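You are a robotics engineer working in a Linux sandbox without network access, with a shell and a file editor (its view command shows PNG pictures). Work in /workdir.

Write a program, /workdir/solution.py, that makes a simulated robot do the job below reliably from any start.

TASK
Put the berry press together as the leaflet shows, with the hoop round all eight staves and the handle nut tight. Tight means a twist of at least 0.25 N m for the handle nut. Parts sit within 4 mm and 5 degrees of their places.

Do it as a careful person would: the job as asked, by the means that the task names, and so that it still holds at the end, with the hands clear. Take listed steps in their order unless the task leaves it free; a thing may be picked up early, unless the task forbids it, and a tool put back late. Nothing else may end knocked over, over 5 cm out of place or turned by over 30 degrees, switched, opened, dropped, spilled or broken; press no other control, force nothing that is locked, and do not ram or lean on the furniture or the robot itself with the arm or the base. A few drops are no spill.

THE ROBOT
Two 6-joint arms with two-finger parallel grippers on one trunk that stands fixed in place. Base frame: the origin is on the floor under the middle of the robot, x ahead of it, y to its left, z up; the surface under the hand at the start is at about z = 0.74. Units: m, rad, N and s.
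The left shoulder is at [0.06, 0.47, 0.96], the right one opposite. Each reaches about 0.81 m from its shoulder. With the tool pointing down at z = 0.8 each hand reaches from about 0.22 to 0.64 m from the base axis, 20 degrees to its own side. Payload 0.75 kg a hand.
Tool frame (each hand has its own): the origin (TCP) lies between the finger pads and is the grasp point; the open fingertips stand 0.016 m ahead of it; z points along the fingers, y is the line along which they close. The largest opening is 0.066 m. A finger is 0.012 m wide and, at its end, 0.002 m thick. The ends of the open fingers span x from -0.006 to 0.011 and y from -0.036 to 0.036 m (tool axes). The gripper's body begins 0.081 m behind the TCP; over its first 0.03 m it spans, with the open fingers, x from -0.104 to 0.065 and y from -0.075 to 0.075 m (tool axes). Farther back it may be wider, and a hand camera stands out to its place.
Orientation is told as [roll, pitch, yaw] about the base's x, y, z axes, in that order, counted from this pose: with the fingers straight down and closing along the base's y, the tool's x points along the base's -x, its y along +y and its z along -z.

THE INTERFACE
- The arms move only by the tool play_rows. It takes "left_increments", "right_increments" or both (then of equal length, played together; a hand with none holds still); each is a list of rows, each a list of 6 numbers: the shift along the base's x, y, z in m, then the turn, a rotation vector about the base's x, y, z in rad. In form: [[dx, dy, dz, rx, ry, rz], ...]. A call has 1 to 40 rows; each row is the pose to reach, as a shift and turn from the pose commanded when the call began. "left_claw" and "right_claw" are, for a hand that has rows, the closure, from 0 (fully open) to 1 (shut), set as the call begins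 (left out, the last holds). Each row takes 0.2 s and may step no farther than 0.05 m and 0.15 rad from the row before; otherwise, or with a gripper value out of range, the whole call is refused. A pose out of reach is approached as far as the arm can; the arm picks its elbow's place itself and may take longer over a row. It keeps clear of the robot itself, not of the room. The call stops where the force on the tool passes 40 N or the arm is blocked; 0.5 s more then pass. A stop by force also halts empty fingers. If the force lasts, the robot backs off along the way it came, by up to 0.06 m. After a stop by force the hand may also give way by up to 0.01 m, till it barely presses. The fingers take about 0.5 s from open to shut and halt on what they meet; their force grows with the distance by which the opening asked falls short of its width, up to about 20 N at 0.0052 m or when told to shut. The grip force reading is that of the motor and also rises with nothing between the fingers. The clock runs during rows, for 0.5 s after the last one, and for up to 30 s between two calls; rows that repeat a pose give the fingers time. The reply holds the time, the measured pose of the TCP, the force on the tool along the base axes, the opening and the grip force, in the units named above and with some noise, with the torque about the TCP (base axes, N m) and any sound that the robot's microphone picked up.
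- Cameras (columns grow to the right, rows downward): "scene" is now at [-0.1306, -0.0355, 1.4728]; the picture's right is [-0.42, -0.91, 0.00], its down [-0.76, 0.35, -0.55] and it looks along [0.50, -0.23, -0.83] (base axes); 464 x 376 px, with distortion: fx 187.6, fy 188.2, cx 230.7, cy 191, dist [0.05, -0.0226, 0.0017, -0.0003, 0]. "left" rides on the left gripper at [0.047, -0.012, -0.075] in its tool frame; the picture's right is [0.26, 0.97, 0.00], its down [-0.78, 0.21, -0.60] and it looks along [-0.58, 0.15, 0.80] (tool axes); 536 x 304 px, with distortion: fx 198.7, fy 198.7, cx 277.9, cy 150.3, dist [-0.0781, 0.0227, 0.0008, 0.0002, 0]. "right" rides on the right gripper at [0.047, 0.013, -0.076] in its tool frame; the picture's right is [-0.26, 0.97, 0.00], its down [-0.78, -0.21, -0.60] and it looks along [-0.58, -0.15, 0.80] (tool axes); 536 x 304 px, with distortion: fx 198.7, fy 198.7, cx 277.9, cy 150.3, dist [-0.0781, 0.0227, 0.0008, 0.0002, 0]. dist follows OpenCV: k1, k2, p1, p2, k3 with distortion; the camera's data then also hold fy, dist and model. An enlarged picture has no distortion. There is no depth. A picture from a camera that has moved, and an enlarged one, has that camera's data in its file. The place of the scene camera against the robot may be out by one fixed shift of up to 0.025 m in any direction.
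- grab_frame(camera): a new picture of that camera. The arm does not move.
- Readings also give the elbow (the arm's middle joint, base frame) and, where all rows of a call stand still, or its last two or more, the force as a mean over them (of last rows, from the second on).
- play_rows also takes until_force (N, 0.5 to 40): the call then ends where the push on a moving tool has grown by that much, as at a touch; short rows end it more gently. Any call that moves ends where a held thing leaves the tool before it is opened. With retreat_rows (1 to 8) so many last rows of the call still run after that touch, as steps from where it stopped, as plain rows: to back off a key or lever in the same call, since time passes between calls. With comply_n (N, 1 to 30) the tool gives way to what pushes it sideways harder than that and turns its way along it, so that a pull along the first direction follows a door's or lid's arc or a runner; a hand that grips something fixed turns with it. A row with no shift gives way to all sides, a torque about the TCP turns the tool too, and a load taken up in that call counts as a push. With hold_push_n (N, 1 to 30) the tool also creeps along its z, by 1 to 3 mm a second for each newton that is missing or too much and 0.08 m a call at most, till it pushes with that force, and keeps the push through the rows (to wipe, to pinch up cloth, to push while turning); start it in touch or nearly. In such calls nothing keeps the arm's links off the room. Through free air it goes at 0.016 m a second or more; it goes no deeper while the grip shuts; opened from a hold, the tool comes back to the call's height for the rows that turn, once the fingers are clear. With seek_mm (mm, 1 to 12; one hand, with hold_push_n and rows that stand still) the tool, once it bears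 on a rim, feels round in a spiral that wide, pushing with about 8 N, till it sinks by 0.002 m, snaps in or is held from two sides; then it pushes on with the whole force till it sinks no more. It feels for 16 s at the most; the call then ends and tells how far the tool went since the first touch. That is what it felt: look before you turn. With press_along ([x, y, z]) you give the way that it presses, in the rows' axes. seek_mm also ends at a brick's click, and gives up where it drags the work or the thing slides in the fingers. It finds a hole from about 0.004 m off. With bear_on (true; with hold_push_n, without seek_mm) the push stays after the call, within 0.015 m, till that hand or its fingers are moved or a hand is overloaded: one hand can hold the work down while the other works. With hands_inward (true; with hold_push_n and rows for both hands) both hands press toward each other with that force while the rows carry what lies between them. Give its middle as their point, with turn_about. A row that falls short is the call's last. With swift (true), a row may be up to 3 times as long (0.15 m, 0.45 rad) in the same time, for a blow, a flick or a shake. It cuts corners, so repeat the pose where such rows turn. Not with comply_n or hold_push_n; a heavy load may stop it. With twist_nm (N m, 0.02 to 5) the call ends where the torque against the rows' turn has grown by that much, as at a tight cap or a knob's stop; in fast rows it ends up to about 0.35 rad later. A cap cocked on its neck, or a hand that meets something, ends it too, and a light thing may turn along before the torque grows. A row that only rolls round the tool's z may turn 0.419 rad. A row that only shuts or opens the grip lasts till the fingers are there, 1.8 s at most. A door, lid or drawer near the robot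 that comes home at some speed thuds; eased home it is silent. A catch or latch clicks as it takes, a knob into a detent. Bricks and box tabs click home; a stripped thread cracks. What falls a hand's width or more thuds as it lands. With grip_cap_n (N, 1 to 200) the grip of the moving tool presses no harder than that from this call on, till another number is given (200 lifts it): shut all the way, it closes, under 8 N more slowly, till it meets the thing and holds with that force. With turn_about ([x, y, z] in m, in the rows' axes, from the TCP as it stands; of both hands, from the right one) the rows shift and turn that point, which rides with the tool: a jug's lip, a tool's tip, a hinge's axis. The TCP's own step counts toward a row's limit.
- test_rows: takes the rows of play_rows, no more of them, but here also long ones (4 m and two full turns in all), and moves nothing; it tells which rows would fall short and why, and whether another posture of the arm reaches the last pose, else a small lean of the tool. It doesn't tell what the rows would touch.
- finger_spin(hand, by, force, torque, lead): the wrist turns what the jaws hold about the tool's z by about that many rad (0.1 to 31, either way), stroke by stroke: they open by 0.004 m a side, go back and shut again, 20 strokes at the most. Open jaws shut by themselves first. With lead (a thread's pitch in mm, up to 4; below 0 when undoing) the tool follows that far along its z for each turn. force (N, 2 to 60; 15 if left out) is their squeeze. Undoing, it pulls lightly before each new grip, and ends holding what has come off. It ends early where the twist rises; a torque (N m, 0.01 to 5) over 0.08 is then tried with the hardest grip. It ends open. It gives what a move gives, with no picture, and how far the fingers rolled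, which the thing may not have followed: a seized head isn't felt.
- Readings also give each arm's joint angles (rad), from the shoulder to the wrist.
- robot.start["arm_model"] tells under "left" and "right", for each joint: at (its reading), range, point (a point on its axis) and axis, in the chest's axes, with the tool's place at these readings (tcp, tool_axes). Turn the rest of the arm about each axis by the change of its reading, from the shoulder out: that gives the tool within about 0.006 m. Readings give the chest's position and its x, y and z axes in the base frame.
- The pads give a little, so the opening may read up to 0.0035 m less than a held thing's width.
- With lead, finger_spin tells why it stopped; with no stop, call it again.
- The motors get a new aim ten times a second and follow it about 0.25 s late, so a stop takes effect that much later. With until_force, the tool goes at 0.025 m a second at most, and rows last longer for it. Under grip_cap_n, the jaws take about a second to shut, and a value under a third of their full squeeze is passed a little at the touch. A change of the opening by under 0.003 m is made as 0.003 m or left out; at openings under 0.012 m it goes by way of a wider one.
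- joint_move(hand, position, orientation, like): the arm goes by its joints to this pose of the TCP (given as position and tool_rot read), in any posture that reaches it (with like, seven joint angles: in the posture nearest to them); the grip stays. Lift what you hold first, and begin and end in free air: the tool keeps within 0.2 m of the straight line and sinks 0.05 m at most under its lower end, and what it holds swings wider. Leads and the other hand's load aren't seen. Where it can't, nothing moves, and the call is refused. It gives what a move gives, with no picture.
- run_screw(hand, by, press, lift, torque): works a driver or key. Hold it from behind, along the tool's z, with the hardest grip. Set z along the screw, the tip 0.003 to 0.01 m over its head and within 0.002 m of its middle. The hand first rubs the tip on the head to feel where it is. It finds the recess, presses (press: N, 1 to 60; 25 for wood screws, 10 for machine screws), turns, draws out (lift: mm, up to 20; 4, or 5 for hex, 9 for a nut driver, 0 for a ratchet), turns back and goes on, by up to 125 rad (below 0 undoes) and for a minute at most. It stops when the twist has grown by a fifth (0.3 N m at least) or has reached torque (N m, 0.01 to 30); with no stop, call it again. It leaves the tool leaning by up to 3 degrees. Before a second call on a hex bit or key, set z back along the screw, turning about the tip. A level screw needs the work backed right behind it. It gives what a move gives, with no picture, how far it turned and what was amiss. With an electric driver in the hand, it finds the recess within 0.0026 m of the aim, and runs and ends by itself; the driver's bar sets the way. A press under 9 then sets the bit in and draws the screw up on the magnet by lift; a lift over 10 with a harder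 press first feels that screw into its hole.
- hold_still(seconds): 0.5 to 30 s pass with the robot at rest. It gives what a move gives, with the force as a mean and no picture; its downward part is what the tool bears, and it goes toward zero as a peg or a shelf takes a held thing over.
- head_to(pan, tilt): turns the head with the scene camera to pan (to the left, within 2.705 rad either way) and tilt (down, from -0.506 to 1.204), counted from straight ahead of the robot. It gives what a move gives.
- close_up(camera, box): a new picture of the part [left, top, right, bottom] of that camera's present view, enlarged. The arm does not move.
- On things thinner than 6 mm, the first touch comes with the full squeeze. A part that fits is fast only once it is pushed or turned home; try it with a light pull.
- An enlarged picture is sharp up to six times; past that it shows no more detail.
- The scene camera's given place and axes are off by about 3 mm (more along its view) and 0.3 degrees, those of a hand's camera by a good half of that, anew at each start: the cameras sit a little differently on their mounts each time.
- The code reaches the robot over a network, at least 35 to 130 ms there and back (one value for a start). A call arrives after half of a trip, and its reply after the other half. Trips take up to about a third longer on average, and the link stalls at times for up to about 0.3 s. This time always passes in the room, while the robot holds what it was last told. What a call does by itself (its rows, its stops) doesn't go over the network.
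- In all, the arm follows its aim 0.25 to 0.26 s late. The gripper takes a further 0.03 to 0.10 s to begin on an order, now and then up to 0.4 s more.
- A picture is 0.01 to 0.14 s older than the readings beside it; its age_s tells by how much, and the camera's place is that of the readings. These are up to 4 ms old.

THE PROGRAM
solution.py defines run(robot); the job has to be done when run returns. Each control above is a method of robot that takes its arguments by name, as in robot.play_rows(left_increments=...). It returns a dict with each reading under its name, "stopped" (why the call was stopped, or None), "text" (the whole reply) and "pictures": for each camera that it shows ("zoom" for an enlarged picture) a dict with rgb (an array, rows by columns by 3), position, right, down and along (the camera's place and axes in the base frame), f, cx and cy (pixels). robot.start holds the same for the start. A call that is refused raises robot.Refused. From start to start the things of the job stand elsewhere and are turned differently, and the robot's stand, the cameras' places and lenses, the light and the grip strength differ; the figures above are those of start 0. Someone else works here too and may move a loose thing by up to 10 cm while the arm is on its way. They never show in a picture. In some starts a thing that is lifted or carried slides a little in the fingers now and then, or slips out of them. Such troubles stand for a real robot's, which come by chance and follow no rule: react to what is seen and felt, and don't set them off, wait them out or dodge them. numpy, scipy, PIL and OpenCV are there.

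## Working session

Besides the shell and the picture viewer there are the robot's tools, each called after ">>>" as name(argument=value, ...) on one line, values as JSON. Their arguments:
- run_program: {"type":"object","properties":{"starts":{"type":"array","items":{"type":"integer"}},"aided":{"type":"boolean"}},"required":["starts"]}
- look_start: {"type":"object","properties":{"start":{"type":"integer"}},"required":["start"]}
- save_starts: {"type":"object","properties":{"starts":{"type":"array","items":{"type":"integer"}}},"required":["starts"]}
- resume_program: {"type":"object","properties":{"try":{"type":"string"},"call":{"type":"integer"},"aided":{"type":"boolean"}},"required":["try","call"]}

Start 0 reads:
clock: 0.0
left_position: [0.2806, 0.0706, 1.1016]
left_tool_rot: [0.019, 0.011, -0.007]
left_contact_force: [-1.1, 0.1, 0.7]
left_torque: [0.02, -0.04, 0.01]
left_finger_gap: 0.066
left_gripper_force: 0.2
left_joint angles: [1.066, 0.41, 0.0, 0.855, 0.0, 1.897, 1.059]
left_elbow: [0.1438, 0.3171, 1.211]
right_position: [0.3095, -0.1716, 1.1022]
right_tool_rot: [-0.016, 0.012, 0.005]
right_contact_force: [-0.1, -0.6, -1.2]
right_torque: [0.04, 0.0, -0.01]
right_finger_gap: 0.066
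right_gripper_force: 0.0
right_joint angles: [0.874, 0.129, 0.0, 1.267, 0.0, 1.768, 0.869]
right_elbow: [0.1229, -0.395, 1.25]
chest position: [-0.0001, -0.0, 0.9602]
chest axes: [[1.0, 0.0, 0.0], [0.0, 1.0, 0.0], [0.0, 0.0, 1.0]]
head pan, tilt: [-0.435, 0.988]
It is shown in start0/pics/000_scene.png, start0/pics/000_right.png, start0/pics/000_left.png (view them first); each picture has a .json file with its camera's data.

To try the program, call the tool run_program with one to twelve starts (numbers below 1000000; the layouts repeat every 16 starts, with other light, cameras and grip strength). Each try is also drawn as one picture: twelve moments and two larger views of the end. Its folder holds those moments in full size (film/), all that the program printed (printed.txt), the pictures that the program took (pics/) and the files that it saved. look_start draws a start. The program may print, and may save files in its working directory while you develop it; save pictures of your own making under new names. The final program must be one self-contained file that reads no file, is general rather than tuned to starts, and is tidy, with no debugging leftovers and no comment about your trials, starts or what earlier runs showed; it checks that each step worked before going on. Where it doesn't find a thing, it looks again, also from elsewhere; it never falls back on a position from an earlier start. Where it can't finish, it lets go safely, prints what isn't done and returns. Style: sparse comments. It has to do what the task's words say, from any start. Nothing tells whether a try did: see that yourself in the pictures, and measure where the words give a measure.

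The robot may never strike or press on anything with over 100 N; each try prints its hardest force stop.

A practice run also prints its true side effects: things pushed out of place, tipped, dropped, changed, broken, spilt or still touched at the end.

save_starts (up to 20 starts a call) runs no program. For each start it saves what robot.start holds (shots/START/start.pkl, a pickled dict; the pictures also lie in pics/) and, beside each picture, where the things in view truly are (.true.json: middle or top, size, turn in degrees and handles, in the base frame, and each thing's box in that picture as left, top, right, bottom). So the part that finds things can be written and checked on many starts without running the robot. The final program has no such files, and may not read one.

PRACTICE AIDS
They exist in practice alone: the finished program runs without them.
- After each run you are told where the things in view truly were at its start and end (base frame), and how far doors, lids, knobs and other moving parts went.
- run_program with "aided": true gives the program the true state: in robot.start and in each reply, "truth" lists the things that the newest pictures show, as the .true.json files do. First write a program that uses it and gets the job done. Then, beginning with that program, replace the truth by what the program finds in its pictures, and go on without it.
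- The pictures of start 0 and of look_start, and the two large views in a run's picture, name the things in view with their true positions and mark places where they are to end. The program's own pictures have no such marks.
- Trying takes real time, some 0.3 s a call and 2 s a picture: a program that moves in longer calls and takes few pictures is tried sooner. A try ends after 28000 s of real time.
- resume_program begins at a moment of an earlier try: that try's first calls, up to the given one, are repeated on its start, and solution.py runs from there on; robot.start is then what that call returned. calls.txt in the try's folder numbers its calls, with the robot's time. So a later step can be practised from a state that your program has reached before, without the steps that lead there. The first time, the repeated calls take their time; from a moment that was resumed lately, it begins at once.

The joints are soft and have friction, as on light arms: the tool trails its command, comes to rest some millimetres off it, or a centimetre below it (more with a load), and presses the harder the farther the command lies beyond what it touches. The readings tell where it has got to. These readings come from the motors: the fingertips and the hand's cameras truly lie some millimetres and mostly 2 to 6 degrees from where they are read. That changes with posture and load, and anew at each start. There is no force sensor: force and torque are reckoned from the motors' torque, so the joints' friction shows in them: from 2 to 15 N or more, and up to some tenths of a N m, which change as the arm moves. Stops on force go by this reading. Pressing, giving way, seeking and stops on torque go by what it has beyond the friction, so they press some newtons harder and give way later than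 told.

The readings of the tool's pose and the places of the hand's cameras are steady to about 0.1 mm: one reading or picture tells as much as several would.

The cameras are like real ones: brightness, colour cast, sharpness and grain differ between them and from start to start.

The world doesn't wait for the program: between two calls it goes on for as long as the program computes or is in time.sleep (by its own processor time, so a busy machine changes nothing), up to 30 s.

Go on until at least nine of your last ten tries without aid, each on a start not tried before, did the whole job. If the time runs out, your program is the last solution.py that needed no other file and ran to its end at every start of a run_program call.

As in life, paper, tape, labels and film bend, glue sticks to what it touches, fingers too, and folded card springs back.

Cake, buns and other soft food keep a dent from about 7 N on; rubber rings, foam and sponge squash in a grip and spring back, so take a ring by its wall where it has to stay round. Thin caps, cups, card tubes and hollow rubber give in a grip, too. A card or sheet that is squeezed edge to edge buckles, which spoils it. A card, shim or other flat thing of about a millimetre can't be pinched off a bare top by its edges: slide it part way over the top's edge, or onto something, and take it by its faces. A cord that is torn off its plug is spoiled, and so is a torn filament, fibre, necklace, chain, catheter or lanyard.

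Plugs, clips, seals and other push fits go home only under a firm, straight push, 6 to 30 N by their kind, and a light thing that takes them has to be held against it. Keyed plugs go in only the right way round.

```bash
cd /workdir; ls -laR . | head -50; cat start0/pics/*.json; nproc; free -g; python3 -c "import cv2, scipy, numpy; print(cv2.__version__, scipy.__version__, numpy.__version__)"; pip list 2>/dev/null
```

```text
.:
total 16
drwxr-xr-x  4 agent agent 4096 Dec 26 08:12 .
drwxr-xr-x 22 root  root  4096 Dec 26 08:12 ..
drwxr-xr-x  2 agent agent 4096 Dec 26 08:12 pics
drwxr-xr-x  3 agent agent 4096 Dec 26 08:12 start0

./pics:
total 8
drwxr-xr-x 2 agent agent 4096 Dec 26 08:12 .
drwxr-xr-x 4 agent agent 4096 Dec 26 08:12 ..

./start0:
total 12
drwxr-xr-x 3 agent agent 4096 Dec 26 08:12 .
drwxr-xr-x 4 agent agent 4096 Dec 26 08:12 ..
drwxr-xr-x 2 agent agent 4096 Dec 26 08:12 pics

./start0/pics:
total 812
drwxr-xr-x 2 agent agent   4096 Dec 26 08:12 .
drwxr-xr-x 3 agent agent   4096 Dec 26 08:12 ..
-rw-r--r-- 1 agent agent    274 Jan  1  1970 000_left.json
-rw-r--r-- 1 agent agent 262082 Jan  1  1970 000_left.png
-rw-r--r-- 1 agent agent    279 Jan  1  1970 000_right.json
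-rw-r--r-- 1 agent agent 280444 Jan  1  1970 000_right.png
-rw-r--r-- 1 agent agent    276 Jan  1  1970 000_scene.json
-rw-r--r-- 1 agent agent 264899 Jan  1  1970 000_scene.png
{"position": [0.2346, 0.057, 1.1769], "right": [-0.2506, 0.9679, 0.0205], "down": [0.7832, 0.1903, 0.5919], "along": [0.569, 0.1644, -0.8057], "f": 198.7, "cx": 277.9, "cy": 150.3, "fy": 198.7, "dist": [-0.0781, 0.0227, 0.0008, 0.0002, 0], "model": "radial", "age_s": 0.038}{"position": [0.2629, -0.1587, 1.1783], "right": [0.2509, 0.9678, -0.0205], "down": [0.7847, -0.1909, 0.5898], "along": [0.5669, -0.1641, -0.8073], "f": 198.7, "cx": 277.9, "cy": 150.3, "fy": 198.7, "dist": [-0.0781, 0.0227, 0.0008, 0.0002, 0], "model": "radial", "age_s": 0.042}{"position": [-0.1306, -0.0355, 1.4728], "right": [-0.421, -0.9071, 0.0], "down": [-0.757, 0.3513, -0.5509], "along": [0.4997, -0.2319, -0.8346], "f": 187.6, "cx": 230.7, "cy": 191.0, "fy": 188.2, "dist": [0.05, -0.0226, 0.0017, -0.0003, 0], "model": "radial", "age_s": 0.044}2
               total        used        free      shared  buff/cache   available
Mem:               3           0           3           0           0           3
Swap:              0           0           0
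4.12.0 1.16.1 2.3.5
```

View /workdir/start0/pics/000_scene.png

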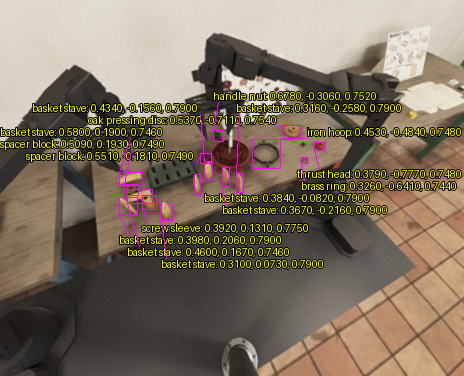

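View /workdir/start0/pics/000_right.png

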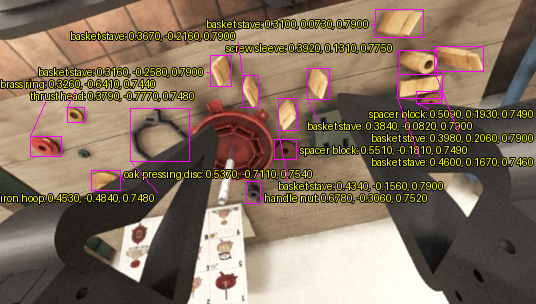

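View /workdir/start0/pics/000_left.png

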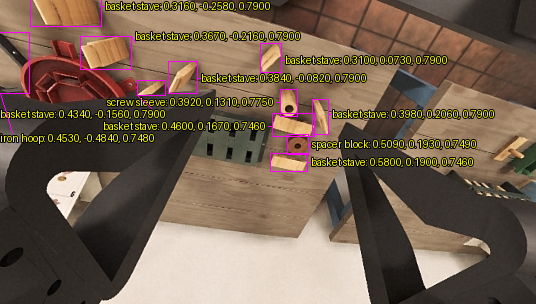

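>>> save_starts(starts=[0,1,2,3,4,5,6,7,8,9,10,11,12,13,14,15])

```text
shots/0: start.pkl, pics/000_scene.true.json, pics/000_right.true.json, pics/000_left.true.json
shots/1: start.pkl, pics/000_scene.true.json, pics/000_right.true.json, pics/000_left.true.json
shots/2: start.pkl, pics/000_scene.true.json, pics/000_right.true.json, pics/000_left.true.json
shots/3: start.pkl, pics/000_scene.true.json, pics/000_right.true.json, pics/000_left.true.json
shots/4: start.pkl, pics/000_scene.true.json, pics/000_right.true.json, pics/000_left.true.json
shots/5: start.pkl, pics/000_scene.true.json, pics/000_right.true.json, pics/000_left.true.json
shots/6: start.pkl, pics/000_scene.true.json, pics/000_right.true.json, pics/000_left.true.json
shots/7: start.pkl, pics/000_scene.true.json, pics/000_right.true.json, pics/000_left.true.json
shots/8: start.pkl, pics/000_scene.true.json, pics/000_right.true.json, pics/000_left.true.json
shots/9: start.pkl, pics/000_scene.true.json, pics/000_right.true.json, pics/000_left.true.json
shots/10: start.pkl, pics/000_scene.true.json, pics/000_right.true.json, pics/000_left.true.json
shots/11: start.pkl, pics/000_scene.true.json, pics/000_right.true.json, pics/000_left.true.json
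shots/12: start.pkl, pics/000_scene.true.json, pics/000_right.true.json, pics/000_left.true.json
shots/13: start.pkl, pics/000_scene.true.json, pics/000_right.true.json, pics/000_left.true.json
shots/14: start.pkl, pics/000_scene.true.json, pics/000_right.true.json, pics/000_left.true.json
shots/15: start.pkl, pics/000_scene.true.json, pics/000_right.true.json, pics/000_left.true.json
```

>>> look_start(start=1)

```text
clock: 0.0
left_position: [0.2823, 0.0664, 1.1233]
left_tool_rot: [0.019, 0.01, -0.003]
left_contact_force: [-0.4, -0.3, 0.6]
left_torque: [0.01, -0.01, 0.01]
left_finger_gap: 0.0659
left_gripper_force: 0.1
left_joint angles: [1.066, 0.485, 0.0, 0.654, 0.002, 2.025, 1.063]
left_elbow: [0.153, 0.3011, 1.1978]
right_position: [0.2624, -0.1215, 1.1022]
right_tool_rot: [-0.016, 0.009, 0.002]
right_contact_force: [0.2, -0.4, -0.5]
right_torque: [-0.01, 0.01, -0.01]
right_finger_gap: 0.0659
right_gripper_force: 0.0
right_joint angles: [1.044, 0.18, 0.0, 1.197, 0.0, 1.782, 1.04]
right_elbow: [0.1169, -0.3731, 1.2441]
chest position: [-0.0001, 0.0001, 0.9601]
chest axes: [[1.0, 0.0, 0.0], [0.0, 1.0, 0.0], [0.0, 0.0, 1.0]]
head pan, tilt: [-0.166, 0.822]
pictures: runs/002_start1/pics/000_scene.png, runs/002_start1/pics/000_right.png, runs/002_start1/pics/000_left.png
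```

```bash
cd /workdir; cat shots/0/pics/000_scene.true.json; echo; python3 -c "
import pickle
s=pickle.load(open('shots/0/start.pkl','rb'))
for k,v in s.items():
    if k=='pictures':
        for c,p in v.items(): print(c,{a:(b if a!='rgb' else b.shape) for a,b in p.items()})
    else: print(k,':',v)
"
```

```text
{"time_s": 0.0, "things": [{"name": "screw sleeve", "centre": [0.392, 0.131, 0.775], "size": [0.034, 0.034, 0.07], "yaw": 34.0, "tilt": 0, "foot_top_z": [0.74, 0.81], "box": [142, 195, 156, 209]}, {"name": "oak pressing disc", "centre": [0.537, -0.711, 0.754], "size": [0.096, 0.096, 0.028], "yaw": -31.0, "tilt": 0, "foot_top_z": [0.74, 0.768], "box": [283, 125, 301, 138]}, {"name": "spacer block", "centre": [0.551, -0.181, 0.749], "size": [0.054, 0.054, 0.018], "yaw": 78.0, "tilt": 0, "foot_top_z": [0.74, 0.758], "box": [200, 153, 211, 163]}, {"name": "spacer block", "centre": [0.509, 0.193, 0.749], "size": [0.054, 0.054, 0.018], "yaw": 159.0, "tilt": 0, "foot_top_z": [0.74, 0.758], "box": [124, 184, 138, 195]}, {"name": "thrust head", "centre": [0.379, -0.777, 0.748], "size": [0.056, 0.056, 0.016], "yaw": 82.0, "tilt": 0, "foot_top_z": [0.74, 0.756], "box": [314, 142, 325, 150]}, {"name": "brass ring", "centre": [0.326, -0.641, 0.744], "size": [0.032, 0.032, 0.008], "yaw": -78.0, "tilt": 0, "foot_top_z": [0.74, 0.748], "box": [301, 157, 308, 163]}, {"name": "basket stave", "centre": [0.384, -0.082, 0.79], "size": [0.012, 0.037, 0.1], "yaw": 66.0, "tilt": 0, "foot_top_z": [0.74, 0.84], "box": [194, 174, 200, 194]}, {"name": "basket stave", "centre": [0.398, 0.206, 0.79], "size": [0.012, 0.037, 0.1], "yaw": -57.0, "tilt": 0, "foot_top_z": [0.74, 0.84], "box": [119, 197, 137, 215]}, {"name": "basket stave", "centre": [0.367, -0.216, 0.79], "size": [0.012, 0.037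, 0.1], "yaw": 101.0, "tilt": 0, "foot_top_z": [0.74, 0.84], "box": [222, 167, 229, 186]}, {"name": "basket stave", "centre": [0.46, 0.167, 0.746], "size": [0.012, 0.037, 0.1], "yaw": 84.0, "tilt": 90, "foot_top_z": [0.74, 0.752], "box": [127, 189, 152, 203]}, {"name": "basket stave", "centre": [0.316, -0.258, 0.79], "size": [0.012, 0.037, 0.1], "yaw": 93.0, "tilt": 0, "foot_top_z": [0.74, 0.84], "box": [236, 173, 243, 192]}, {"name": "basket stave", "centre": [0.58, 0.19, 0.746], "size": [0.012, 0.037, 0.1], "yaw": -92.0, "tilt": 90, "foot_top_z": [0.74, 0.752], "box": [119, 172, 142, 185]}, {"name": "basket stave", "centre": [0.434, -0.156, 0.79], "size": [0.012, 0.037, 0.1], "yaw": -141.0, "tilt": 0, "foot_top_z": [0.74, 0.84], "box": [204, 161, 212, 180]}, {"name": "basket stave", "centre": [0.31, 0.073, 0.79], "size": [0.012, 0.037, 0.1], "yaw": -122.0, "tilt": 0, "foot_top_z": [0.74, 0.84], "box": [161, 201, 172, 220]}, {"name": "iron hoop", "centre": [0.453, -0.484, 0.748], "size": [0.192, 0.136, 0.016], "yaw": -24.0, "tilt": 0, "foot_top_z": [0.74, 0.756], "box": [252, 139, 280, 168]}, {"name": "handle nut", "centre": [0.678, -0.306, 0.752], "size": [0.094, 0.034, 0.024], "yaw": 5.0, "tilt": 0, "foot_top_z": [0.74, 0.764], "box": [213, 130, 223, 141]}]}
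stopped : None
text : clock: 0.0
left_position: [0.2806, 0.0706, 1.1016]
left_tool_rot: [0.019, 0.011, -0.007]
left_contact_force: [-1.1, 0.1, 0.7]
left_torque: [0.02, -0.04, 0.01]
left_finger_gap: 0.066
left_gripper_force: 0.2
left_joint angles: [1.066, 0.41, 0.0, 0.855, 0.0, 1.897, 1.059]
left_elbow: [0.1438, 0.3171, 1.211]
right_position: [0.3095, -0.1716, 1.1022]
right_tool_rot: [-0.016, 0.012, 0.005]
right_contact_force: [-0.1, -0.6, -1.2]
right_torque: [0.04, 0.0, -0.01]
right_finger_gap: 0.066
right_gripper_force: 0.0
right_joint angles: [0.874, 0.129, 0.0, 1.267, 0.0, 1.768, 0.869]
right_elbow: [0.1229, -0.395, 1.25]
chest position: [-0.0001, -0.0, 0.9602]
chest axes: [[1.0, 0.0, 0.0], [0.0, 1.0, 0.0], [0.0, 0.0, 1.0]]
head pan, tilt: [-0.435, 0.988]
clock : 0.0
left_position : [0.2806, 0.0706, 1.1016]
left_tool_rot : [0.019, 0.011, -0.007]
left_contact_force : [-1.1, 0.1, 0.7]
left_torque : [0.02, -0.04, 0.01]
left_finger_gap : 0.066
left_gripper_force : 0.2
left_joint angles : [1.066, 0.41, 0.0, 0.855, 0.0, 1.897, 1.059]
left_elbow : [0.1438, 0.3171, 1.211]
right_position : [0.3095, -0.1716, 1.1022]
right_tool_rot : [-0.016, 0.012, 0.005]
right_contact_force : [-0.1, -0.6, -1.2]
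right_torque : [0.04, 0.0, -0.01]
right_finger_gap : 0.066
right_gripper_force : 0.0
right_joint angles : [0.874, 0.129, 0.0, 1.267, 0.0, 1.768, 0.869]
right_elbow : [0.1229, -0.395, 1.25]
chest position : [-0.0001, -0.0, 0.9602]
chest axes : [[1.0, 0.0, 0.0], [0.0, 1.0, 0.0], [0.0, 0.0, 1.0]]
head pan, tilt : [-0.435, 0.988]
scene {'position': array([-0.1306, -0.0355,  1.4728]), 'right': array([-0.421 , -0.9071,  0.    ]), 'down': array([-0.757 ,  0.3513, -0.5509]), 'along': array([ 0.4997, -0.2319, -0.8346]), 'f': 187.6, 'cx': 230.7, 'cy': 191.0, 'fy': 188.2, 'dist': array([ 0.05  , -0.0226,  0.0017, -0.0003,  0.    ]), 'model': 'radial', 'age_s': 0.044, 'rgb': (376, 464, 3)}
right {'position': array([ 0.2629, -0.1587,  1.1783]), 'right': array([ 0.2509,  0.9678, -0.0205]), 'down': array([ 0.7847, -0.1909,  0.5898]), 'along': array([ 0.5669, -0.1641, -0.8073]), 'f': 198.7, 'cx': 277.9, 'cy': 150.3, 'fy': 198.7, 'dist': array([-0.0781,  0.0227,  0.0008,  0.0002,  0.    ]), 'model': 'radial', 'age_s': 0.042, 'rgb': (304, 536, 3)}
left {'position': array([0.2346, 0.057 , 1.1769]), 'right': array([-0.2506,  0.9679,  0.0205]), 'down': array([0.7832, 0.1903, 0.5919]), 'along': array([ 0.569 ,  0.1644, -0.8057]), 'f': 198.7, 'cx': 277.9, 'cy': 150.3, 'fy': 198.7, 'dist': array([-0.0781,  0.0227,  0.0008,  0.0002,  0.    ]), 'model': 'radial', 'age_s': 0.038, 'rgb': (304, 536, 3)}
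arm_model : {'left': {'at': [1.06622, 0.41085, 0.0, 0.85521, 0.00017, 1.89805, 1.05907], 'range': [[-3.05433, 3.05433], [-1.81514, 1.22173], [0.0, 0.0], [0.03491, 3.10669], [-3.05433, 3.05433], [-1.8326, 2.19911], [-3.05433, 3.05433]], 'point': [[0.06, 0.47, -0.0481], [0.06, 0.47, 0.0], [0.06, 0.47, 0.0], [0.1443, 0.3173, 0.2512], [0.2366, 0.1503, 0.3113], [0.2827, 0.0668, 0.3413], [0.2815, 0.0689, 0.2366]], 'axis': [[0.0, 0.0, -1.0], [0.8754, 0.4835, 0.0], [0.0, 0.0, 0.0], [0.8754, 0.4835, 0.0], [-0.4612, 0.835, -0.3001], [0.8754, 0.4834, -0.0001], [0.0109, -0.0195, 0.9997]], 'slides': [False, False, False, False, False, False, False], 'tcp': [0.2806, 0.0707, 0.1416], 'tool_axes': [[-0.9999, 0.0063, 0.0103], [0.0065, 0.9998, 0.0195], [-0.0101, 0.0195, -0.9998]]}, 'right': {'at': [0.87458, 0.1295, 0.0, 1.26624, -0.00035, 1.76715, 0.86935], 'range': [[-3.05433, 3.05433], [-1.81514, 1.22173], [0.0, 0.0], [0.03491, 3.10669], [-3.05433, 3.05433], [-1.8326, 2.19911], [-3.05433, 3.05433]], 'point': [[0.06, -0.47, -0.048], [0.06, -0.47, 0.0], [0.06, -0.47, 0.0], [0.1227, -0.395, 0.2898], [0.249, -0.2438, 0.3246], [0.3121, -0.1683, 0.342], [0.3107, -0.17, 0.2373]], 'axis': [[0.0, 0.0, 1.0], [-0.7673, 0.6413, 0.0], [0.0, 0.0, 0.0], [-0.7673, 0.6413, 0.0], [0.6315, 0.7556, 0.1742], [-0.7673, 0.6413, -0.0003], [-0.0135, -0.0166, -0.9998]], 'slides': [False, False, False, False, False, False, False], 'tcp': [0.3095, -0.1716, 0.1423], 'tool_axes': [[-0.9999, -0.0044, 0.0127], [-0.0046, 0.9999, -0.0165], [-0.0127, -0.0166, -0.9998]]}}
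```

View /workdir/runs/002_start1/pics/000_scene.png

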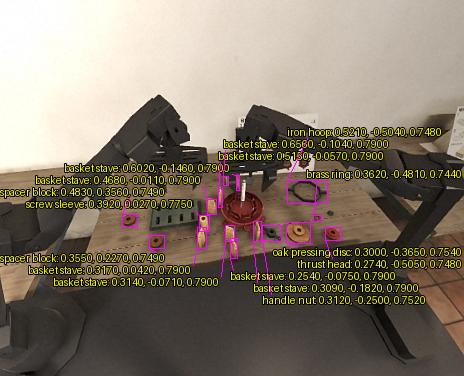

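```bash
cd /workdir; cat > tab.py <<'E'
import json,glob
for s in range(16):
    T={}
    for c in ['scene','left','right']:
        d=json.load(open(f'shots/{s}/pics/000_{c}.true.json'))
        for k in d:
            if k not in('time_s','things'): print(k,d[k])
        for t in d['things']:
            T[(t['name'],tuple(t.get('centre',t.get('top',[]))))]=t
    print('== start',s,len(T))
    for k in sorted(T):
        t=T[k]; print('  ',t['name'],t.get('centre'),t['size'] if s==0 else '',t['yaw'],t['tilt'],{a:b for a,b in t.items() if a not in('name','centre','size','yaw','tilt','box','foot_top_z')})
E
python3 tab.py
python3 - <<'E'
import pickle,numpy as np,cv2
ims=[]
for s in range(16):
    p=pickle.load(open(f'/workdir/shots/{s}/start.pkl','rb'))
    im=p['pictures']['scene']['rgb'][...,::-1].copy()
    print(s,im.shape,p['head pan, tilt'],p['pictures']['scene']['position'],p['pictures']['scene']['f'],p['pictures']['left']['f'],p['pictures']['left']['rgb'].shape, p['chest position'],p['arm_model']['left']['point'][1])
    cv2.putText(im,str(s),(5,25),0,0.8,(255,0,0),2)
    ims.append(cv2.resize(im,(464,376)))
cv2.imwrite('/workdir/pics/all.png',np.vstack([np.hstack(ims[i*4:i*4+4]) for i in range(4)]))
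E
```

```text
== start 0 16
   basket stave [0.31, 0.073, 0.79] [0.012, 0.037, 0.1] -122.0 0 {}
   basket stave [0.316, -0.258, 0.79] [0.012, 0.037, 0.1] 93.0 0 {}
   basket stave [0.367, -0.216, 0.79] [0.012, 0.037, 0.1] 101.0 0 {}
   basket stave [0.384, -0.082, 0.79] [0.012, 0.037, 0.1] 66.0 0 {}
   basket stave [0.398, 0.206, 0.79] [0.012, 0.037, 0.1] -57.0 0 {}
   basket stave [0.434, -0.156, 0.79] [0.012, 0.037, 0.1] -141.0 0 {}
   basket stave [0.46, 0.167, 0.746] [0.012, 0.037, 0.1] 84.0 90 {}
   basket stave [0.58, 0.19, 0.746] [0.012, 0.037, 0.1] -92.0 90 {}
   brass ring [0.326, -0.641, 0.744] [0.032, 0.032, 0.008] -78.0 0 {}
   handle nut [0.678, -0.306, 0.752] [0.094, 0.034, 0.024] 5.0 0 {}
   iron hoop [0.453, -0.484, 0.748] [0.192, 0.136, 0.016] -24.0 0 {}
   oak pressing disc [0.537, -0.711, 0.754] [0.096, 0.096, 0.028] -31.0 0 {}
   screw sleeve [0.392, 0.131, 0.775] [0.034, 0.034, 0.07] 34.0 0 {}
   spacer block [0.509, 0.193, 0.749] [0.054, 0.054, 0.018] 159.0 0 {}
   spacer block [0.551, -0.181, 0.749] [0.054, 0.054, 0.018] 78.0 0 {}
   thrust head [0.379, -0.777, 0.748] [0.056, 0.056, 0.016] 82.0 0 {}
== start 1 16
   basket stave [0.254, -0.075, 0.79]  109.0 0 {}
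   basket stave [0.309, -0.182, 0.79]  -87.0 0 {}
   basket stave [0.314, -0.071, 0.79]  -35.0 0 {}
   basket stave [0.317, 0.042, 0.79]  66.0 0 {}
   basket stave [0.468, -0.011, 0.79]  -23.0 0 {}
   basket stave [0.515, -0.057, 0.79]  77.0 0 {}
   basket stave [0.602, -0.146, 0.79]  -49.0 0 {}
   basket stave [0.656, -0.104, 0.79]  -78.0 0 {}
   brass ring [0.362, -0.481, 0.744]  -69.0 0 {}
   handle nut [0.312, -0.25, 0.752]  -142.0 0 {}
   iron hoop [0.521, -0.504, 0.748]  -106.0 0 {}
   oak pressing disc [0.3, -0.365, 0.754]  83.0 0 {}
   screw sleeve [0.392, 0.027, 0.775]  28.0 0 {}
   spacer block [0.355, 0.227, 0.749]  18.0 0 {}
   spacer block [0.483, 0.356, 0.749]  106.0 0 {}
   thrust head [0.274, -0.505, 0.748]  -170.0 0 {}
== start 2 16
   basket stave [0.29, 0.211, 0.79]  109.0 0 {}
   basket stave [0.313, 0.012, 0.79]  -156.0 0 {}
   basket stave [0.372, 0.114, 0.79]  160.0 0 {}
   basket stave [0.383, 0.039, 0.79]  -19.0 0 {}
   basket stave [0.388, 0.199, 0.79]  160.0 0 {}
   basket stave [0.42, -0.032, 0.79]  -155.0 0 {}
   basket stave [0.559, 0.304, 0.79]  -107.0 0 {}
   basket stave [0.626, 0.082, 0.79]  -69.0 0 {}
   brass ring [0.272, -0.527, 0.744]  -62.0 0 {}
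   handle nut [0.295, 0.092, 0.752]  165.0 0 {}
   iron hoop [0.542, -0.448, 0.748]  -90.0 0 {}
   oak pressing disc [0.311, -0.348, 0.754]  42.0 0 {}
   screw sleeve [0.301, -0.112, 0.775]  132.0 0 {}
   spacer block [0.288, 0.354, 0.749]  100.0 0 {}
   spacer block [0.553, -0.072, 0.749]  51.0 0 {}
   thrust head [0.556, -0.273, 0.748]  -87.0 0 {}
== start 3 16
   basket stave [0.274, -0.201, 0.79]  -27.0 0 {}
   basket stave [0.319, -0.415, 0.79]  138.0 0 {}
   basket stave [0.479, -0.227, 0.79]  -53.0 0 {}
   basket stave [0.543, -0.191, 0.79]  135.0 0 {}
   basket stave [0.546, 0.113, 0.79]  -14.0 0 {}
   basket stave [0.562, -0.299, 0.79]  50.0 0 {}
   basket stave [0.607, 0.035, 0.79]  -37.0 0 {}
   basket stave [0.667, -0.124, 0.79]  76.0 0 {}
   brass ring [0.329, -0.707, 0.744]  -98.0 0 {}
   handle nut [0.271, -0.307, 0.752]  -108.0 0 {}
   iron hoop [0.501, -0.565, 0.748]  89.0 0 {}
   oak pressing disc [0.322, -0.537, 0.754]  133.0 0 {}
   screw sleeve [0.424, -0.201, 0.775]  167.0 0 {}
   spacer block [0.334, 0.095, 0.749]  5.0 0 {}
   spacer block [0.382, -0.046, 0.749]  -96.0 0 {}
   thrust head [0.278, -0.855, 0.748]  -178.0 0 {}
== start 4 16
   basket stave [0.347, 0.279, 0.79]  -88.0 0 {}
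   basket stave [0.357, 0.153, 0.79]  153.0 0 {}
   basket stave [0.406, 0.426, 0.79]  102.0 0 {}
   basket stave [0.597, 0.485, 0.746]  -140.0 90 {}
   basket stave [0.663, 0.228, 0.79]  -146.0 0 {}
   basket stave [0.67, 0.043, 0.79]  125.0 0 {}
   basket stave [0.73, 0.265, 0.79]  5.0 0 {}
   basket stave [0.76, 0.168, 0.79]  -85.0 0 {}
   brass ring [0.483, -0.398, 0.744]  -78.0 0 {}
   handle nut [0.485, -0.171, 0.752]  125.0 0 {}
   iron hoop [0.608, -0.339, 0.748]  89.0 0 {}
   oak pressing disc [0.613, -0.11, 0.754]  -125.0 0 {}
   screw sleeve [0.308, -0.033, 0.775]  -161.0 0 {}
   spacer block [0.419, 0.303, 0.749]  57.0 0 {}
   spacer block [0.424, 0.178, 0.749]  53.0 0 {}
   thrust head [0.329, -0.327, 0.748]  -45.0 0 {}
== start 5 16
   basket stave [0.341, 0.052, 0.79]  -178.0 0 {}
   basket stave [0.37, -0.035, 0.79]  -113.0 0 {}
   basket stave [0.424, -0.107, 0.79]  162.0 0 {}
   basket stave [0.449, 0.231, 0.79]  46.0 0 {}
   basket stave [0.555, -0.211, 0.79]  93.0 0 {}
   basket stave [0.564, -0.165, 0.79]  -72.0 0 {}
   basket stave [0.565, 0.01, 0.79]  -129.0 0 {}
   basket stave [0.605, 0.205, 0.79]  -102.0 0 {}
   brass ring [0.374, -0.59, 0.744]  -76.0 0 {}
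   handle nut [0.287, -0.165, 0.752]  66.0 0 {}
   iron hoop [0.535, -0.415, 0.748]  80.0 0 {}
   oak pressing disc [0.332, -0.416, 0.754]  88.0 0 {}
   screw sleeve [0.363, 0.148, 0.775]  88.0 0 {}
   spacer block [0.29, -0.038, 0.749]  175.0 0 {}
   spacer block [0.321, 0.24, 0.749]  -127.0 0 {}
   thrust head [0.448, -0.663, 0.748]  172.0 0 {}
== start 6 16
   basket stave [0.26, -0.15, 0.746]  8.0 90 {}
   basket stave [0.277, 0.075, 0.79]  17.0 0 {}
   basket stave [0.283, -0.086, 0.79]  -41.0 0 {}
   basket stave [0.298, 0.16, 0.79]  -53.0 0 {}
   basket stave [0.35, 0.217, 0.79]  -90.0 0 {}
   basket stave [0.415, 0.316, 0.79]  -82.0 0 {}
   basket stave [0.493, 0.34, 0.79]  -101.0 0 {}
   basket stave [0.608, -0.117, 0.79]  -140.0 0 {}
   brass ring [0.44, -0.601, 0.744]  -121.0 0 {}
   handle nut [0.388, 0.003, 0.752]  -93.0 0 {}
   iron hoop [0.53, -0.399, 0.748]  -6.0 0 {}
   oak pressing disc [0.346, -0.33, 0.754]  -61.0 0 {}
   screw sleeve [0.572, 0.167, 0.775]  -116.0 0 {}
   spacer block [0.322, 0.302, 0.749]  -21.0 0 {}
   spacer block [0.612, 0.082, 0.749]  123.0 0 {}
   thrust head [0.3, -0.523, 0.748]  -153.0 0 {}
== start 7 16
   basket stave [0.298, 0.116, 0.79]  134.0 0 {}
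   basket stave [0.329, -0.046, 0.79]  -68.0 0 {}
   basket stave [0.417, -0.072, 0.79]  86.0 0 {}
   basket stave [0.482, -0.341, 0.79]  173.0 0 {}
   basket stave [0.6, -0.185, 0.79]  -131.0 0 {}
   basket stave [0.6, 0.195, 0.79]  -25.0 0 {}
   basket stave [0.615, -0.271, 0.79]  38.0 0 {}
   basket stave [0.615, -0.086, 0.79]  -80.0 0 {}
   brass ring [0.308, -0.598, 0.744]  -97.0 0 {}
   handle nut [0.328, -0.262, 0.752]  93.0 0 {}
   iron hoop [0.532, -0.487, 0.748]  -97.0 0 {}
   oak pressing disc [0.373, -0.412, 0.754]  80.0 0 {}
   screw sleeve [0.295, 0.046, 0.775]  -158.0 0 {}
   spacer block [0.284, 0.226, 0.749]  148.0 0 {}
   spacer block [0.299, -0.108, 0.749]  102.0 0 {}
   thrust head [0.354, -0.534, 0.748]  -87.0 0 {}
== start 8 16
   basket stave [0.285, 0.11, 0.79]  160.0 0 {}
   basket stave [0.369, 0.141, 0.79]  -96.0 0 {}
   basket stave [0.37, 0.249, 0.79]  -136.0 0 {}
   basket stave [0.371, 0.073, 0.79]  -168.0 0 {}
   basket stave [0.414, 0.338, 0.79]  89.0 0 {}
   basket stave [0.46, 0.35, 0.79]  -19.0 0 {}
   basket stave [0.631, -0.047, 0.79]  167.0 0 {}
   basket stave [0.698, 0.049, 0.79]  92.0 0 {}
   brass ring [0.303, -0.541, 0.744]  -55.0 0 {}
   handle nut [0.283, -0.045, 0.752]  97.0 0 {}
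   iron hoop [0.521, -0.384, 0.748]  -122.0 0 {}
   oak pressing disc [0.341, -0.371, 0.754]  -172.0 0 {}
   screw sleeve [0.43, -0.005, 0.775]  3.0 0 {}
   spacer block [0.286, 0.217, 0.749]  175.0 0 {}
   spacer block [0.622, 0.051, 0.749]  -55.0 0 {}
   thrust head [0.509, -0.62, 0.748]  -142.0 0 {}
== start 9 16
   basket stave [0.305, -0.186, 0.79]  152.0 0 {}
   basket stave [0.33, -0.255, 0.79]  87.0 0 {}
   basket stave [0.385, -0.089, 0.79]  -128.0 0 {}
   basket stave [0.434, 0.1, 0.79]  165.0 0 {}
   basket stave [0.599, -0.131, 0.79]  169.0 0 {}
   basket stave [0.65, 0.056, 0.79]  -78.0 0 {}
   basket stave [0.654, -0.051, 0.79]  172.0 0 {}
   basket stave [0.702, 0.22, 0.79]  -3.0 0 {}
   brass ring [0.361, -0.617, 0.744]  -62.0 0 {}
   handle nut [0.471, -0.059, 0.752]  -14.0 0 {}
   iron hoop [0.539, -0.411, 0.748]  23.0 0 {}
   oak pressing disc [0.558, -0.625, 0.754]  -10.0 0 {}
   screw sleeve [0.41, 0.025, 0.775]  24.0 0 {}
   spacer block [0.32, 0.044, 0.749]  -156.0 0 {}
   spacer block [0.66, -0.189, 0.749]  -165.0 0 {}
   thrust head [0.344, -0.464, 0.748]  18.0 0 {}
== start 10 16
   basket stave [0.3, 0.012, 0.79]  -119.0 0 {}
   basket stave [0.303, -0.2, 0.79]  -109.0 0 {}
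   basket stave [0.349, 0.27, 0.79]  9.0 0 {}
   basket stave [0.386, 0.188, 0.79]  171.0 0 {}
   basket stave [0.424, 0.276, 0.79]  -169.0 0 {}
   basket stave [0.553, -0.117, 0.79]  -10.0 0 {}
   basket stave [0.577, -0.061, 0.79]  87.0 0 {}
   basket stave [0.613, 0.149, 0.758]  64.0 90 {}
   brass ring [0.454, -0.56, 0.744]  -119.0 0 {}
   handle nut [0.398, -0.036, 0.752]  -24.0 0 {}
   iron hoop [0.556, -0.407, 0.748]  -90.0 0 {}
   oak pressing disc [0.301, -0.381, 0.754]  -93.0 0 {}
   screw sleeve [0.288, 0.075, 0.775]  45.0 0 {}
   spacer block [0.293, 0.182, 0.749]  -69.0 0 {}
   spacer block [0.623, 0.079, 0.749]  100.0 0 {}
   thrust head [0.329, -0.739, 0.748]  -21.0 0 {}
== start 11 16
   basket stave [0.318, -0.074, 0.79]  -173.0 0 {}
   basket stave [0.339, -0.004, 0.79]  -114.0 0 {}
   basket stave [0.397, 0.196, 0.79]  27.0 0 {}
   basket stave [0.425, 0.261, 0.79]  155.0 0 {}
   basket stave [0.429, 0.415, 0.79]  -162.0 0 {}
   basket stave [0.454, 0.423, 0.746]  -126.0 90 {}
   basket stave [0.497, 0.09, 0.79]  -106.0 0 {}
   basket stave [0.521, 0.458, 0.746]  -163.0 90 {}
   brass ring [0.52, -0.507, 0.744]  -97.0 0 {}
   handle nut [0.602, -0.133, 0.752]  29.0 0 {}
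   iron hoop [0.569, -0.355, 0.748]  -163.0 0 {}
   oak pressing disc [0.381, -0.208, 0.754]  -106.0 0 {}
   screw sleeve [0.328, 0.208, 0.775]  -26.0 0 {}
   spacer block [0.36, 0.061, 0.749]  66.0 0 {}
   spacer block [0.684, 0.307, 0.749]  -169.0 0 {}
   thrust head [0.357, -0.343, 0.748]  57.0 0 {}
== start 12 16
   basket stave [0.308, -0.156, 0.79]  75.0 0 {}
   basket stave [0.31, 0.098, 0.79]  -29.0 0 {}
   basket stave [0.398, -0.11, 0.79]  -24.0 0 {}
   basket stave [0.437, 0.205, 0.79]  176.0 0 {}
   basket stave [0.462, -0.032, 0.79]  71.0 0 {}
   basket stave [0.59, -0.027, 0.79]  -179.0 0 {}
   basket stave [0.659, -0.148, 0.79]  -36.0 0 {}
   basket stave [0.689, 0.228, 0.79]  102.0 0 {}
   brass ring [0.377, -0.548, 0.744]  -98.0 0 {}
   handle nut [0.344, -0.071, 0.752]  76.0 0 {}
   iron hoop [0.575, -0.397, 0.748]  -124.0 0 {}
   oak pressing disc [0.359, -0.313, 0.754]  102.0 0 {}
   screw sleeve [0.359, -0.213, 0.775]  -94.0 0 {}
   spacer block [0.354, 0.176, 0.749]  167.0 0 {}
   spacer block [0.398, 0.031, 0.749]  108.0 0 {}
   thrust head [0.385, -0.458, 0.748]  -84.0 0 {}
== start 13 16
   basket stave [0.325, 0.177, 0.79]  112.0 0 {}
   basket stave [0.393, -0.02, 0.79]  -175.0 0 {}
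   basket stave [0.418, -0.108, 0.79]  177.0 0 {}
   basket stave [0.632, -0.217, 0.79]  -116.0 0 {}
   basket stave [0.654, -0.302, 0.79]  10.0 0 {}
   basket stave [0.655, -0.371, 0.79]  -163.0 0 {}
   basket stave [0.675, 0.139, 0.79]  167.0 0 {}
   basket stave [0.709, -0.169, 0.79]  -25.0 0 {}
   brass ring [0.505, -0.646, 0.744]  -62.0 0 {}
   handle nut [0.331, -0.296, 0.752]  31.0 0 {}
   iron hoop [0.564, -0.508, 0.748]  177.0 0 {}
   oak pressing disc [0.357, -0.491, 0.754]  -46.0 0 {}
   screw sleeve [0.685, -0.223, 0.775]  -1.0 0 {}
   spacer block [0.349, -0.206, 0.749]  163.0 0 {}
   spacer block [0.393, 0.115, 0.749]  83.0 0 {}
   thrust head [0.579, -0.66, 0.748]  76.0 0 {}
== start 14 16
   basket stave [0.324, -0.024, 0.79]  -10.0 0 {}
   basket stave [0.37, 0.297, 0.79]  -114.0 0 {}
   basket stave [0.435, 0.345, 0.79]  3.0 0 {}
   basket stave [0.531, 0.337, 0.746]  -117.0 90 {}
   basket stave [0.556, -0.076, 0.79]  -84.0 0 {}
   basket stave [0.601, -0.115, 0.79]  89.0 0 {}
   basket stave [0.618, -0.181, 0.79]  173.0 0 {}
   basket stave [0.691, 0.163, 0.79]  -26.0 0 {}
   brass ring [0.458, -0.598, 0.744]  -81.0 0 {}
   handle nut [0.597, -0.296, 0.752]  21.0 0 {}
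   iron hoop [0.433, -0.36, 0.748]  -93.0 0 {}
   oak pressing disc [0.277, -0.364, 0.754]  86.0 0 {}
   screw sleeve [0.356, 0.203, 0.775]  70.0 0 {}
   spacer block [0.285, 0.103, 0.749]  50.0 0 {}
   spacer block [0.561, 0.009, 0.749]  -128.0 0 {}
   thrust head [0.302, -0.585, 0.748]  135.0 0 {}
== start 15 16
   basket stave [0.302, 0.011, 0.79]  52.0 0 {}
   basket stave [0.331, -0.327, 0.79]  -171.0 0 {}
   basket stave [0.331, -0.088, 0.79]  157.0 0 {}
   basket stave [0.342, -0.163, 0.79]  69.0 0 {}
   basket stave [0.374, -0.104, 0.79]  -15.0 0 {}
   basket stave [0.379, -0.241, 0.79]  120.0 0 {}
   basket stave [0.559, 0.151, 0.79]  -155.0 0 {}
   basket stave [0.716, 0.073, 0.79]  -176.0 0 {}
   brass ring [0.465, -0.755, 0.744]  -87.0 0 {}
   handle nut [0.44, -0.13, 0.752]  -94.0 0 {}
   iron hoop [0.587, -0.517, 0.748]  -92.0 0 {}
   oak pressing disc [0.386, -0.501, 0.754]  155.0 0 {}
   screw sleeve [0.47, 0.215, 0.775]  -38.0 0 {}
   spacer block [0.388, -0.002, 0.749]  -10.0 0 {}
   spacer block [0.602, -0.189, 0.749]  95.0 0 {}
   thrust head [0.323, -0.626, 0.748]  163.0 0 {}
0 (376, 464, 3) [-0.435, 0.988] [-0.1306 -0.0355  1.4728] 187.6 198.7 (304, 536, 3) [-0.0001, -0.0, 0.9602] [0.06, 0.47, 0.0]
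1 (376, 464, 3) [-0.166, 0.822] [-0.1118 -0.0159  1.4877] 196.3 198.7 (304, 536, 3) [-0.0001, 0.0001, 0.9601] [0.06, 0.47, 0.0]
2 (376, 464, 3) [-0.274, 0.972] [-0.1247 -0.0231  1.4742] 186.8 198.7 (304, 536, 3) [0.0003, -0.0, 0.9599] [0.06, 0.47, 0.0]
3 (376, 464, 3) [-0.246, 0.845] [-0.1148 -0.023   1.4855] 216.3 198.7 (304, 536, 3) [0.0, 0.0002, 0.9599] [0.06, 0.47, 0.0]
4 (376, 464, 3) [0.103, 0.953] [-0.1205  0.009   1.4757] 191.2 198.7 (304, 536, 3) [0.0, -0.0, 0.9603] [0.06, 0.47, 0.0]
5 (376, 464, 3) [-0.281, 1.038] [-0.1302 -0.0222  1.4687] 202.1 198.7 (304, 536, 3) [0.0001, -0.0, 0.96] [0.06, 0.47, 0.0]
6 (376, 464, 3) [-0.264, 0.838] [-0.1147 -0.0249  1.4863] 190.7 198.7 (304, 536, 3) [-0.0, 0.0001, 0.9601] [0.06, 0.47, 0.0]
7 (376, 464, 3) [-0.272, 0.942] [-0.1224 -0.0235  1.4767] 232.2 198.7 (304, 536, 3) [0.0001, -0.0, 0.9601] [0.06, 0.47, 0.0]
8 (376, 464, 3) [-0.07, 0.885] [-0.115  -0.0063  1.4819] 205.3 198.7 (304, 536, 3) [-0.0, 0.0001, 0.96] [0.06, 0.47, 0.0]
9 (376, 464, 3) [-0.188, 0.946] [-0.121  -0.0164  1.4763] 213.3 198.7 (304, 536, 3) [-0.0001, -0.0002, 0.9598] [0.06, 0.47, 0.0]
10 (376, 464, 3) [-0.141, 1.018] [-0.1261 -0.0116  1.4703] 205.3 198.7 (304, 536, 3) [0.0001, -0.0001, 0.96] [0.06, 0.47, 0.0]
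11 (376, 464, 3) [-0.054, 0.819] [-0.1103 -0.0053  1.4881] 230.4 198.7 (304, 536, 3) [0.0001, -0.0, 0.96] [0.06, 0.47, 0.0]
12 (376, 464, 3) [-0.202, 1.023] [-0.1274 -0.0164  1.4698] 189.8 198.7 (304, 536, 3) [0.0, -0.0001, 0.96] [0.06, 0.47, 0.0]
13 (376, 464, 3) [-0.284, 0.853] [-0.1163 -0.0265  1.4849] 196.8 198.7 (304, 536, 3) [0.0001, 0.0, 0.9599] [0.06, 0.47, 0.0]
14 (376, 464, 3) [-0.131, 0.916] [-0.1179 -0.0118  1.479 ] 203.7 198.7 (304, 536, 3) [0.0001, -0.0001, 0.9599] [0.06, 0.47, 0.0]
15 (376, 464, 3) [-0.415, 0.752] [-0.1145 -0.0408  1.4947] 196.8 198.7 (304, 536, 3) [0.0002, 0.0, 0.9603] [0.06, 0.47, 0.0]
```

View /workdir/pics/all.png

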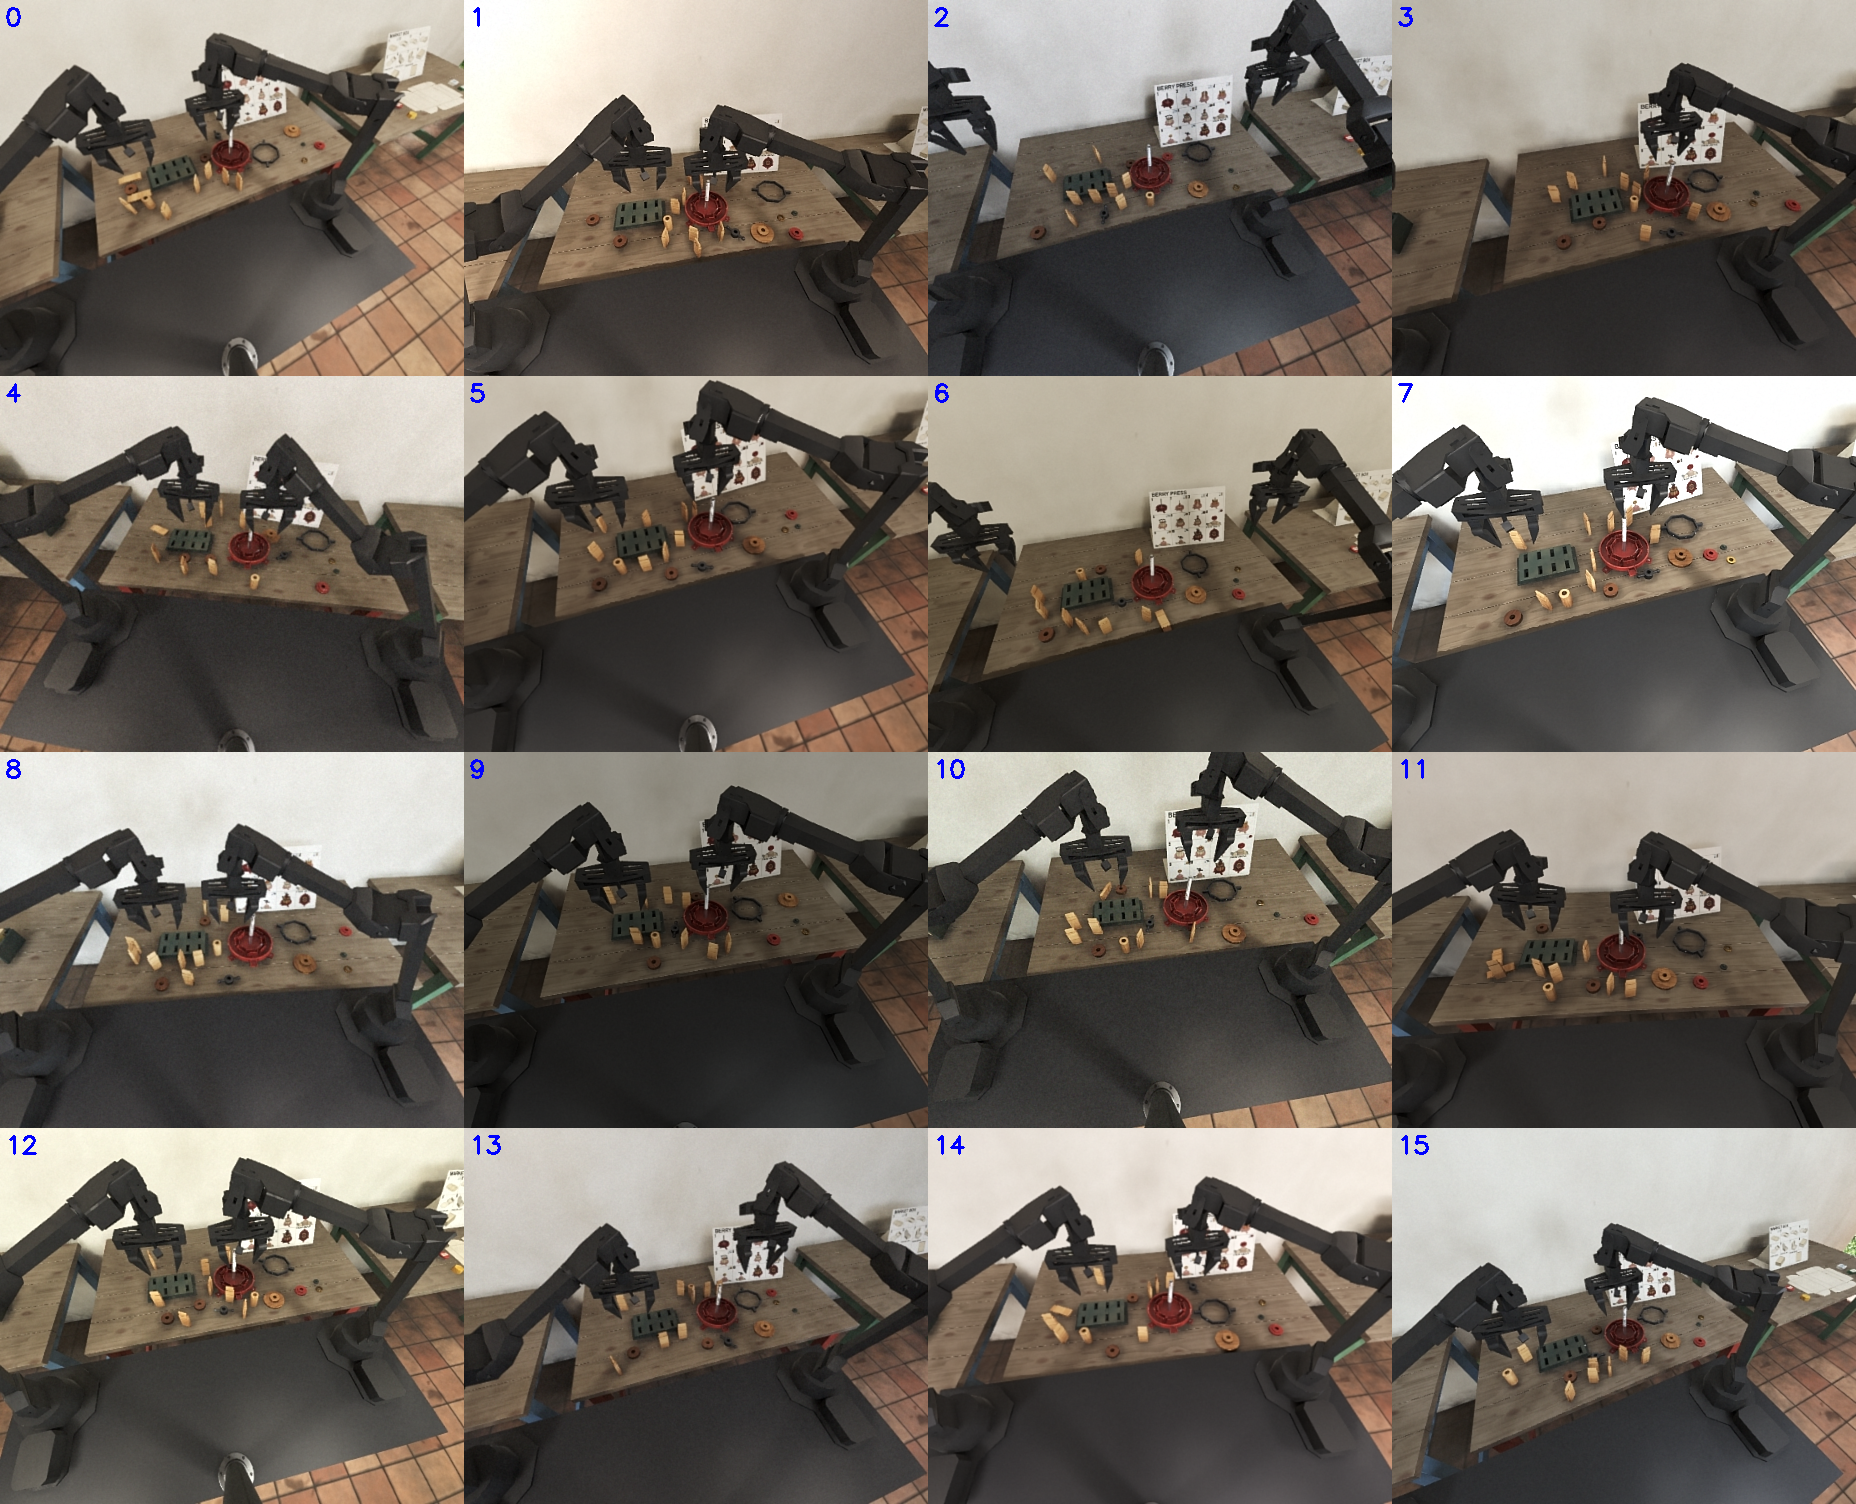

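```bash
cd /workdir; cat > solution.py <<'E'
import numpy as np, pickle, time
def run(robot):
    print([k for k in dir(robot) if not k.startswith('__')])
    s=robot.start
    print(s.keys())
    print(s.get('truth'))
    for box in ([222,70,312,150],[225,72,270,112],[265,72,310,112],[225,105,270,150],[265,105,310,150],[190,135,250,200],[240,130,320,210],[90,140,200,250]):
        r=robot.close_up(camera='scene',box=box)
        print(r['text'][-300:])
        print({k:(v if k!='rgb' else v.shape) for k,v in r['pictures']['zoom'].items()}, r['pictures'].keys())
    r=robot.play_rows(left_increments=[[0,0,0.01,0,0,0]])
    print(r['text']); print(r.keys(), r['pictures'].keys())
E
```

```text
(no output)
```

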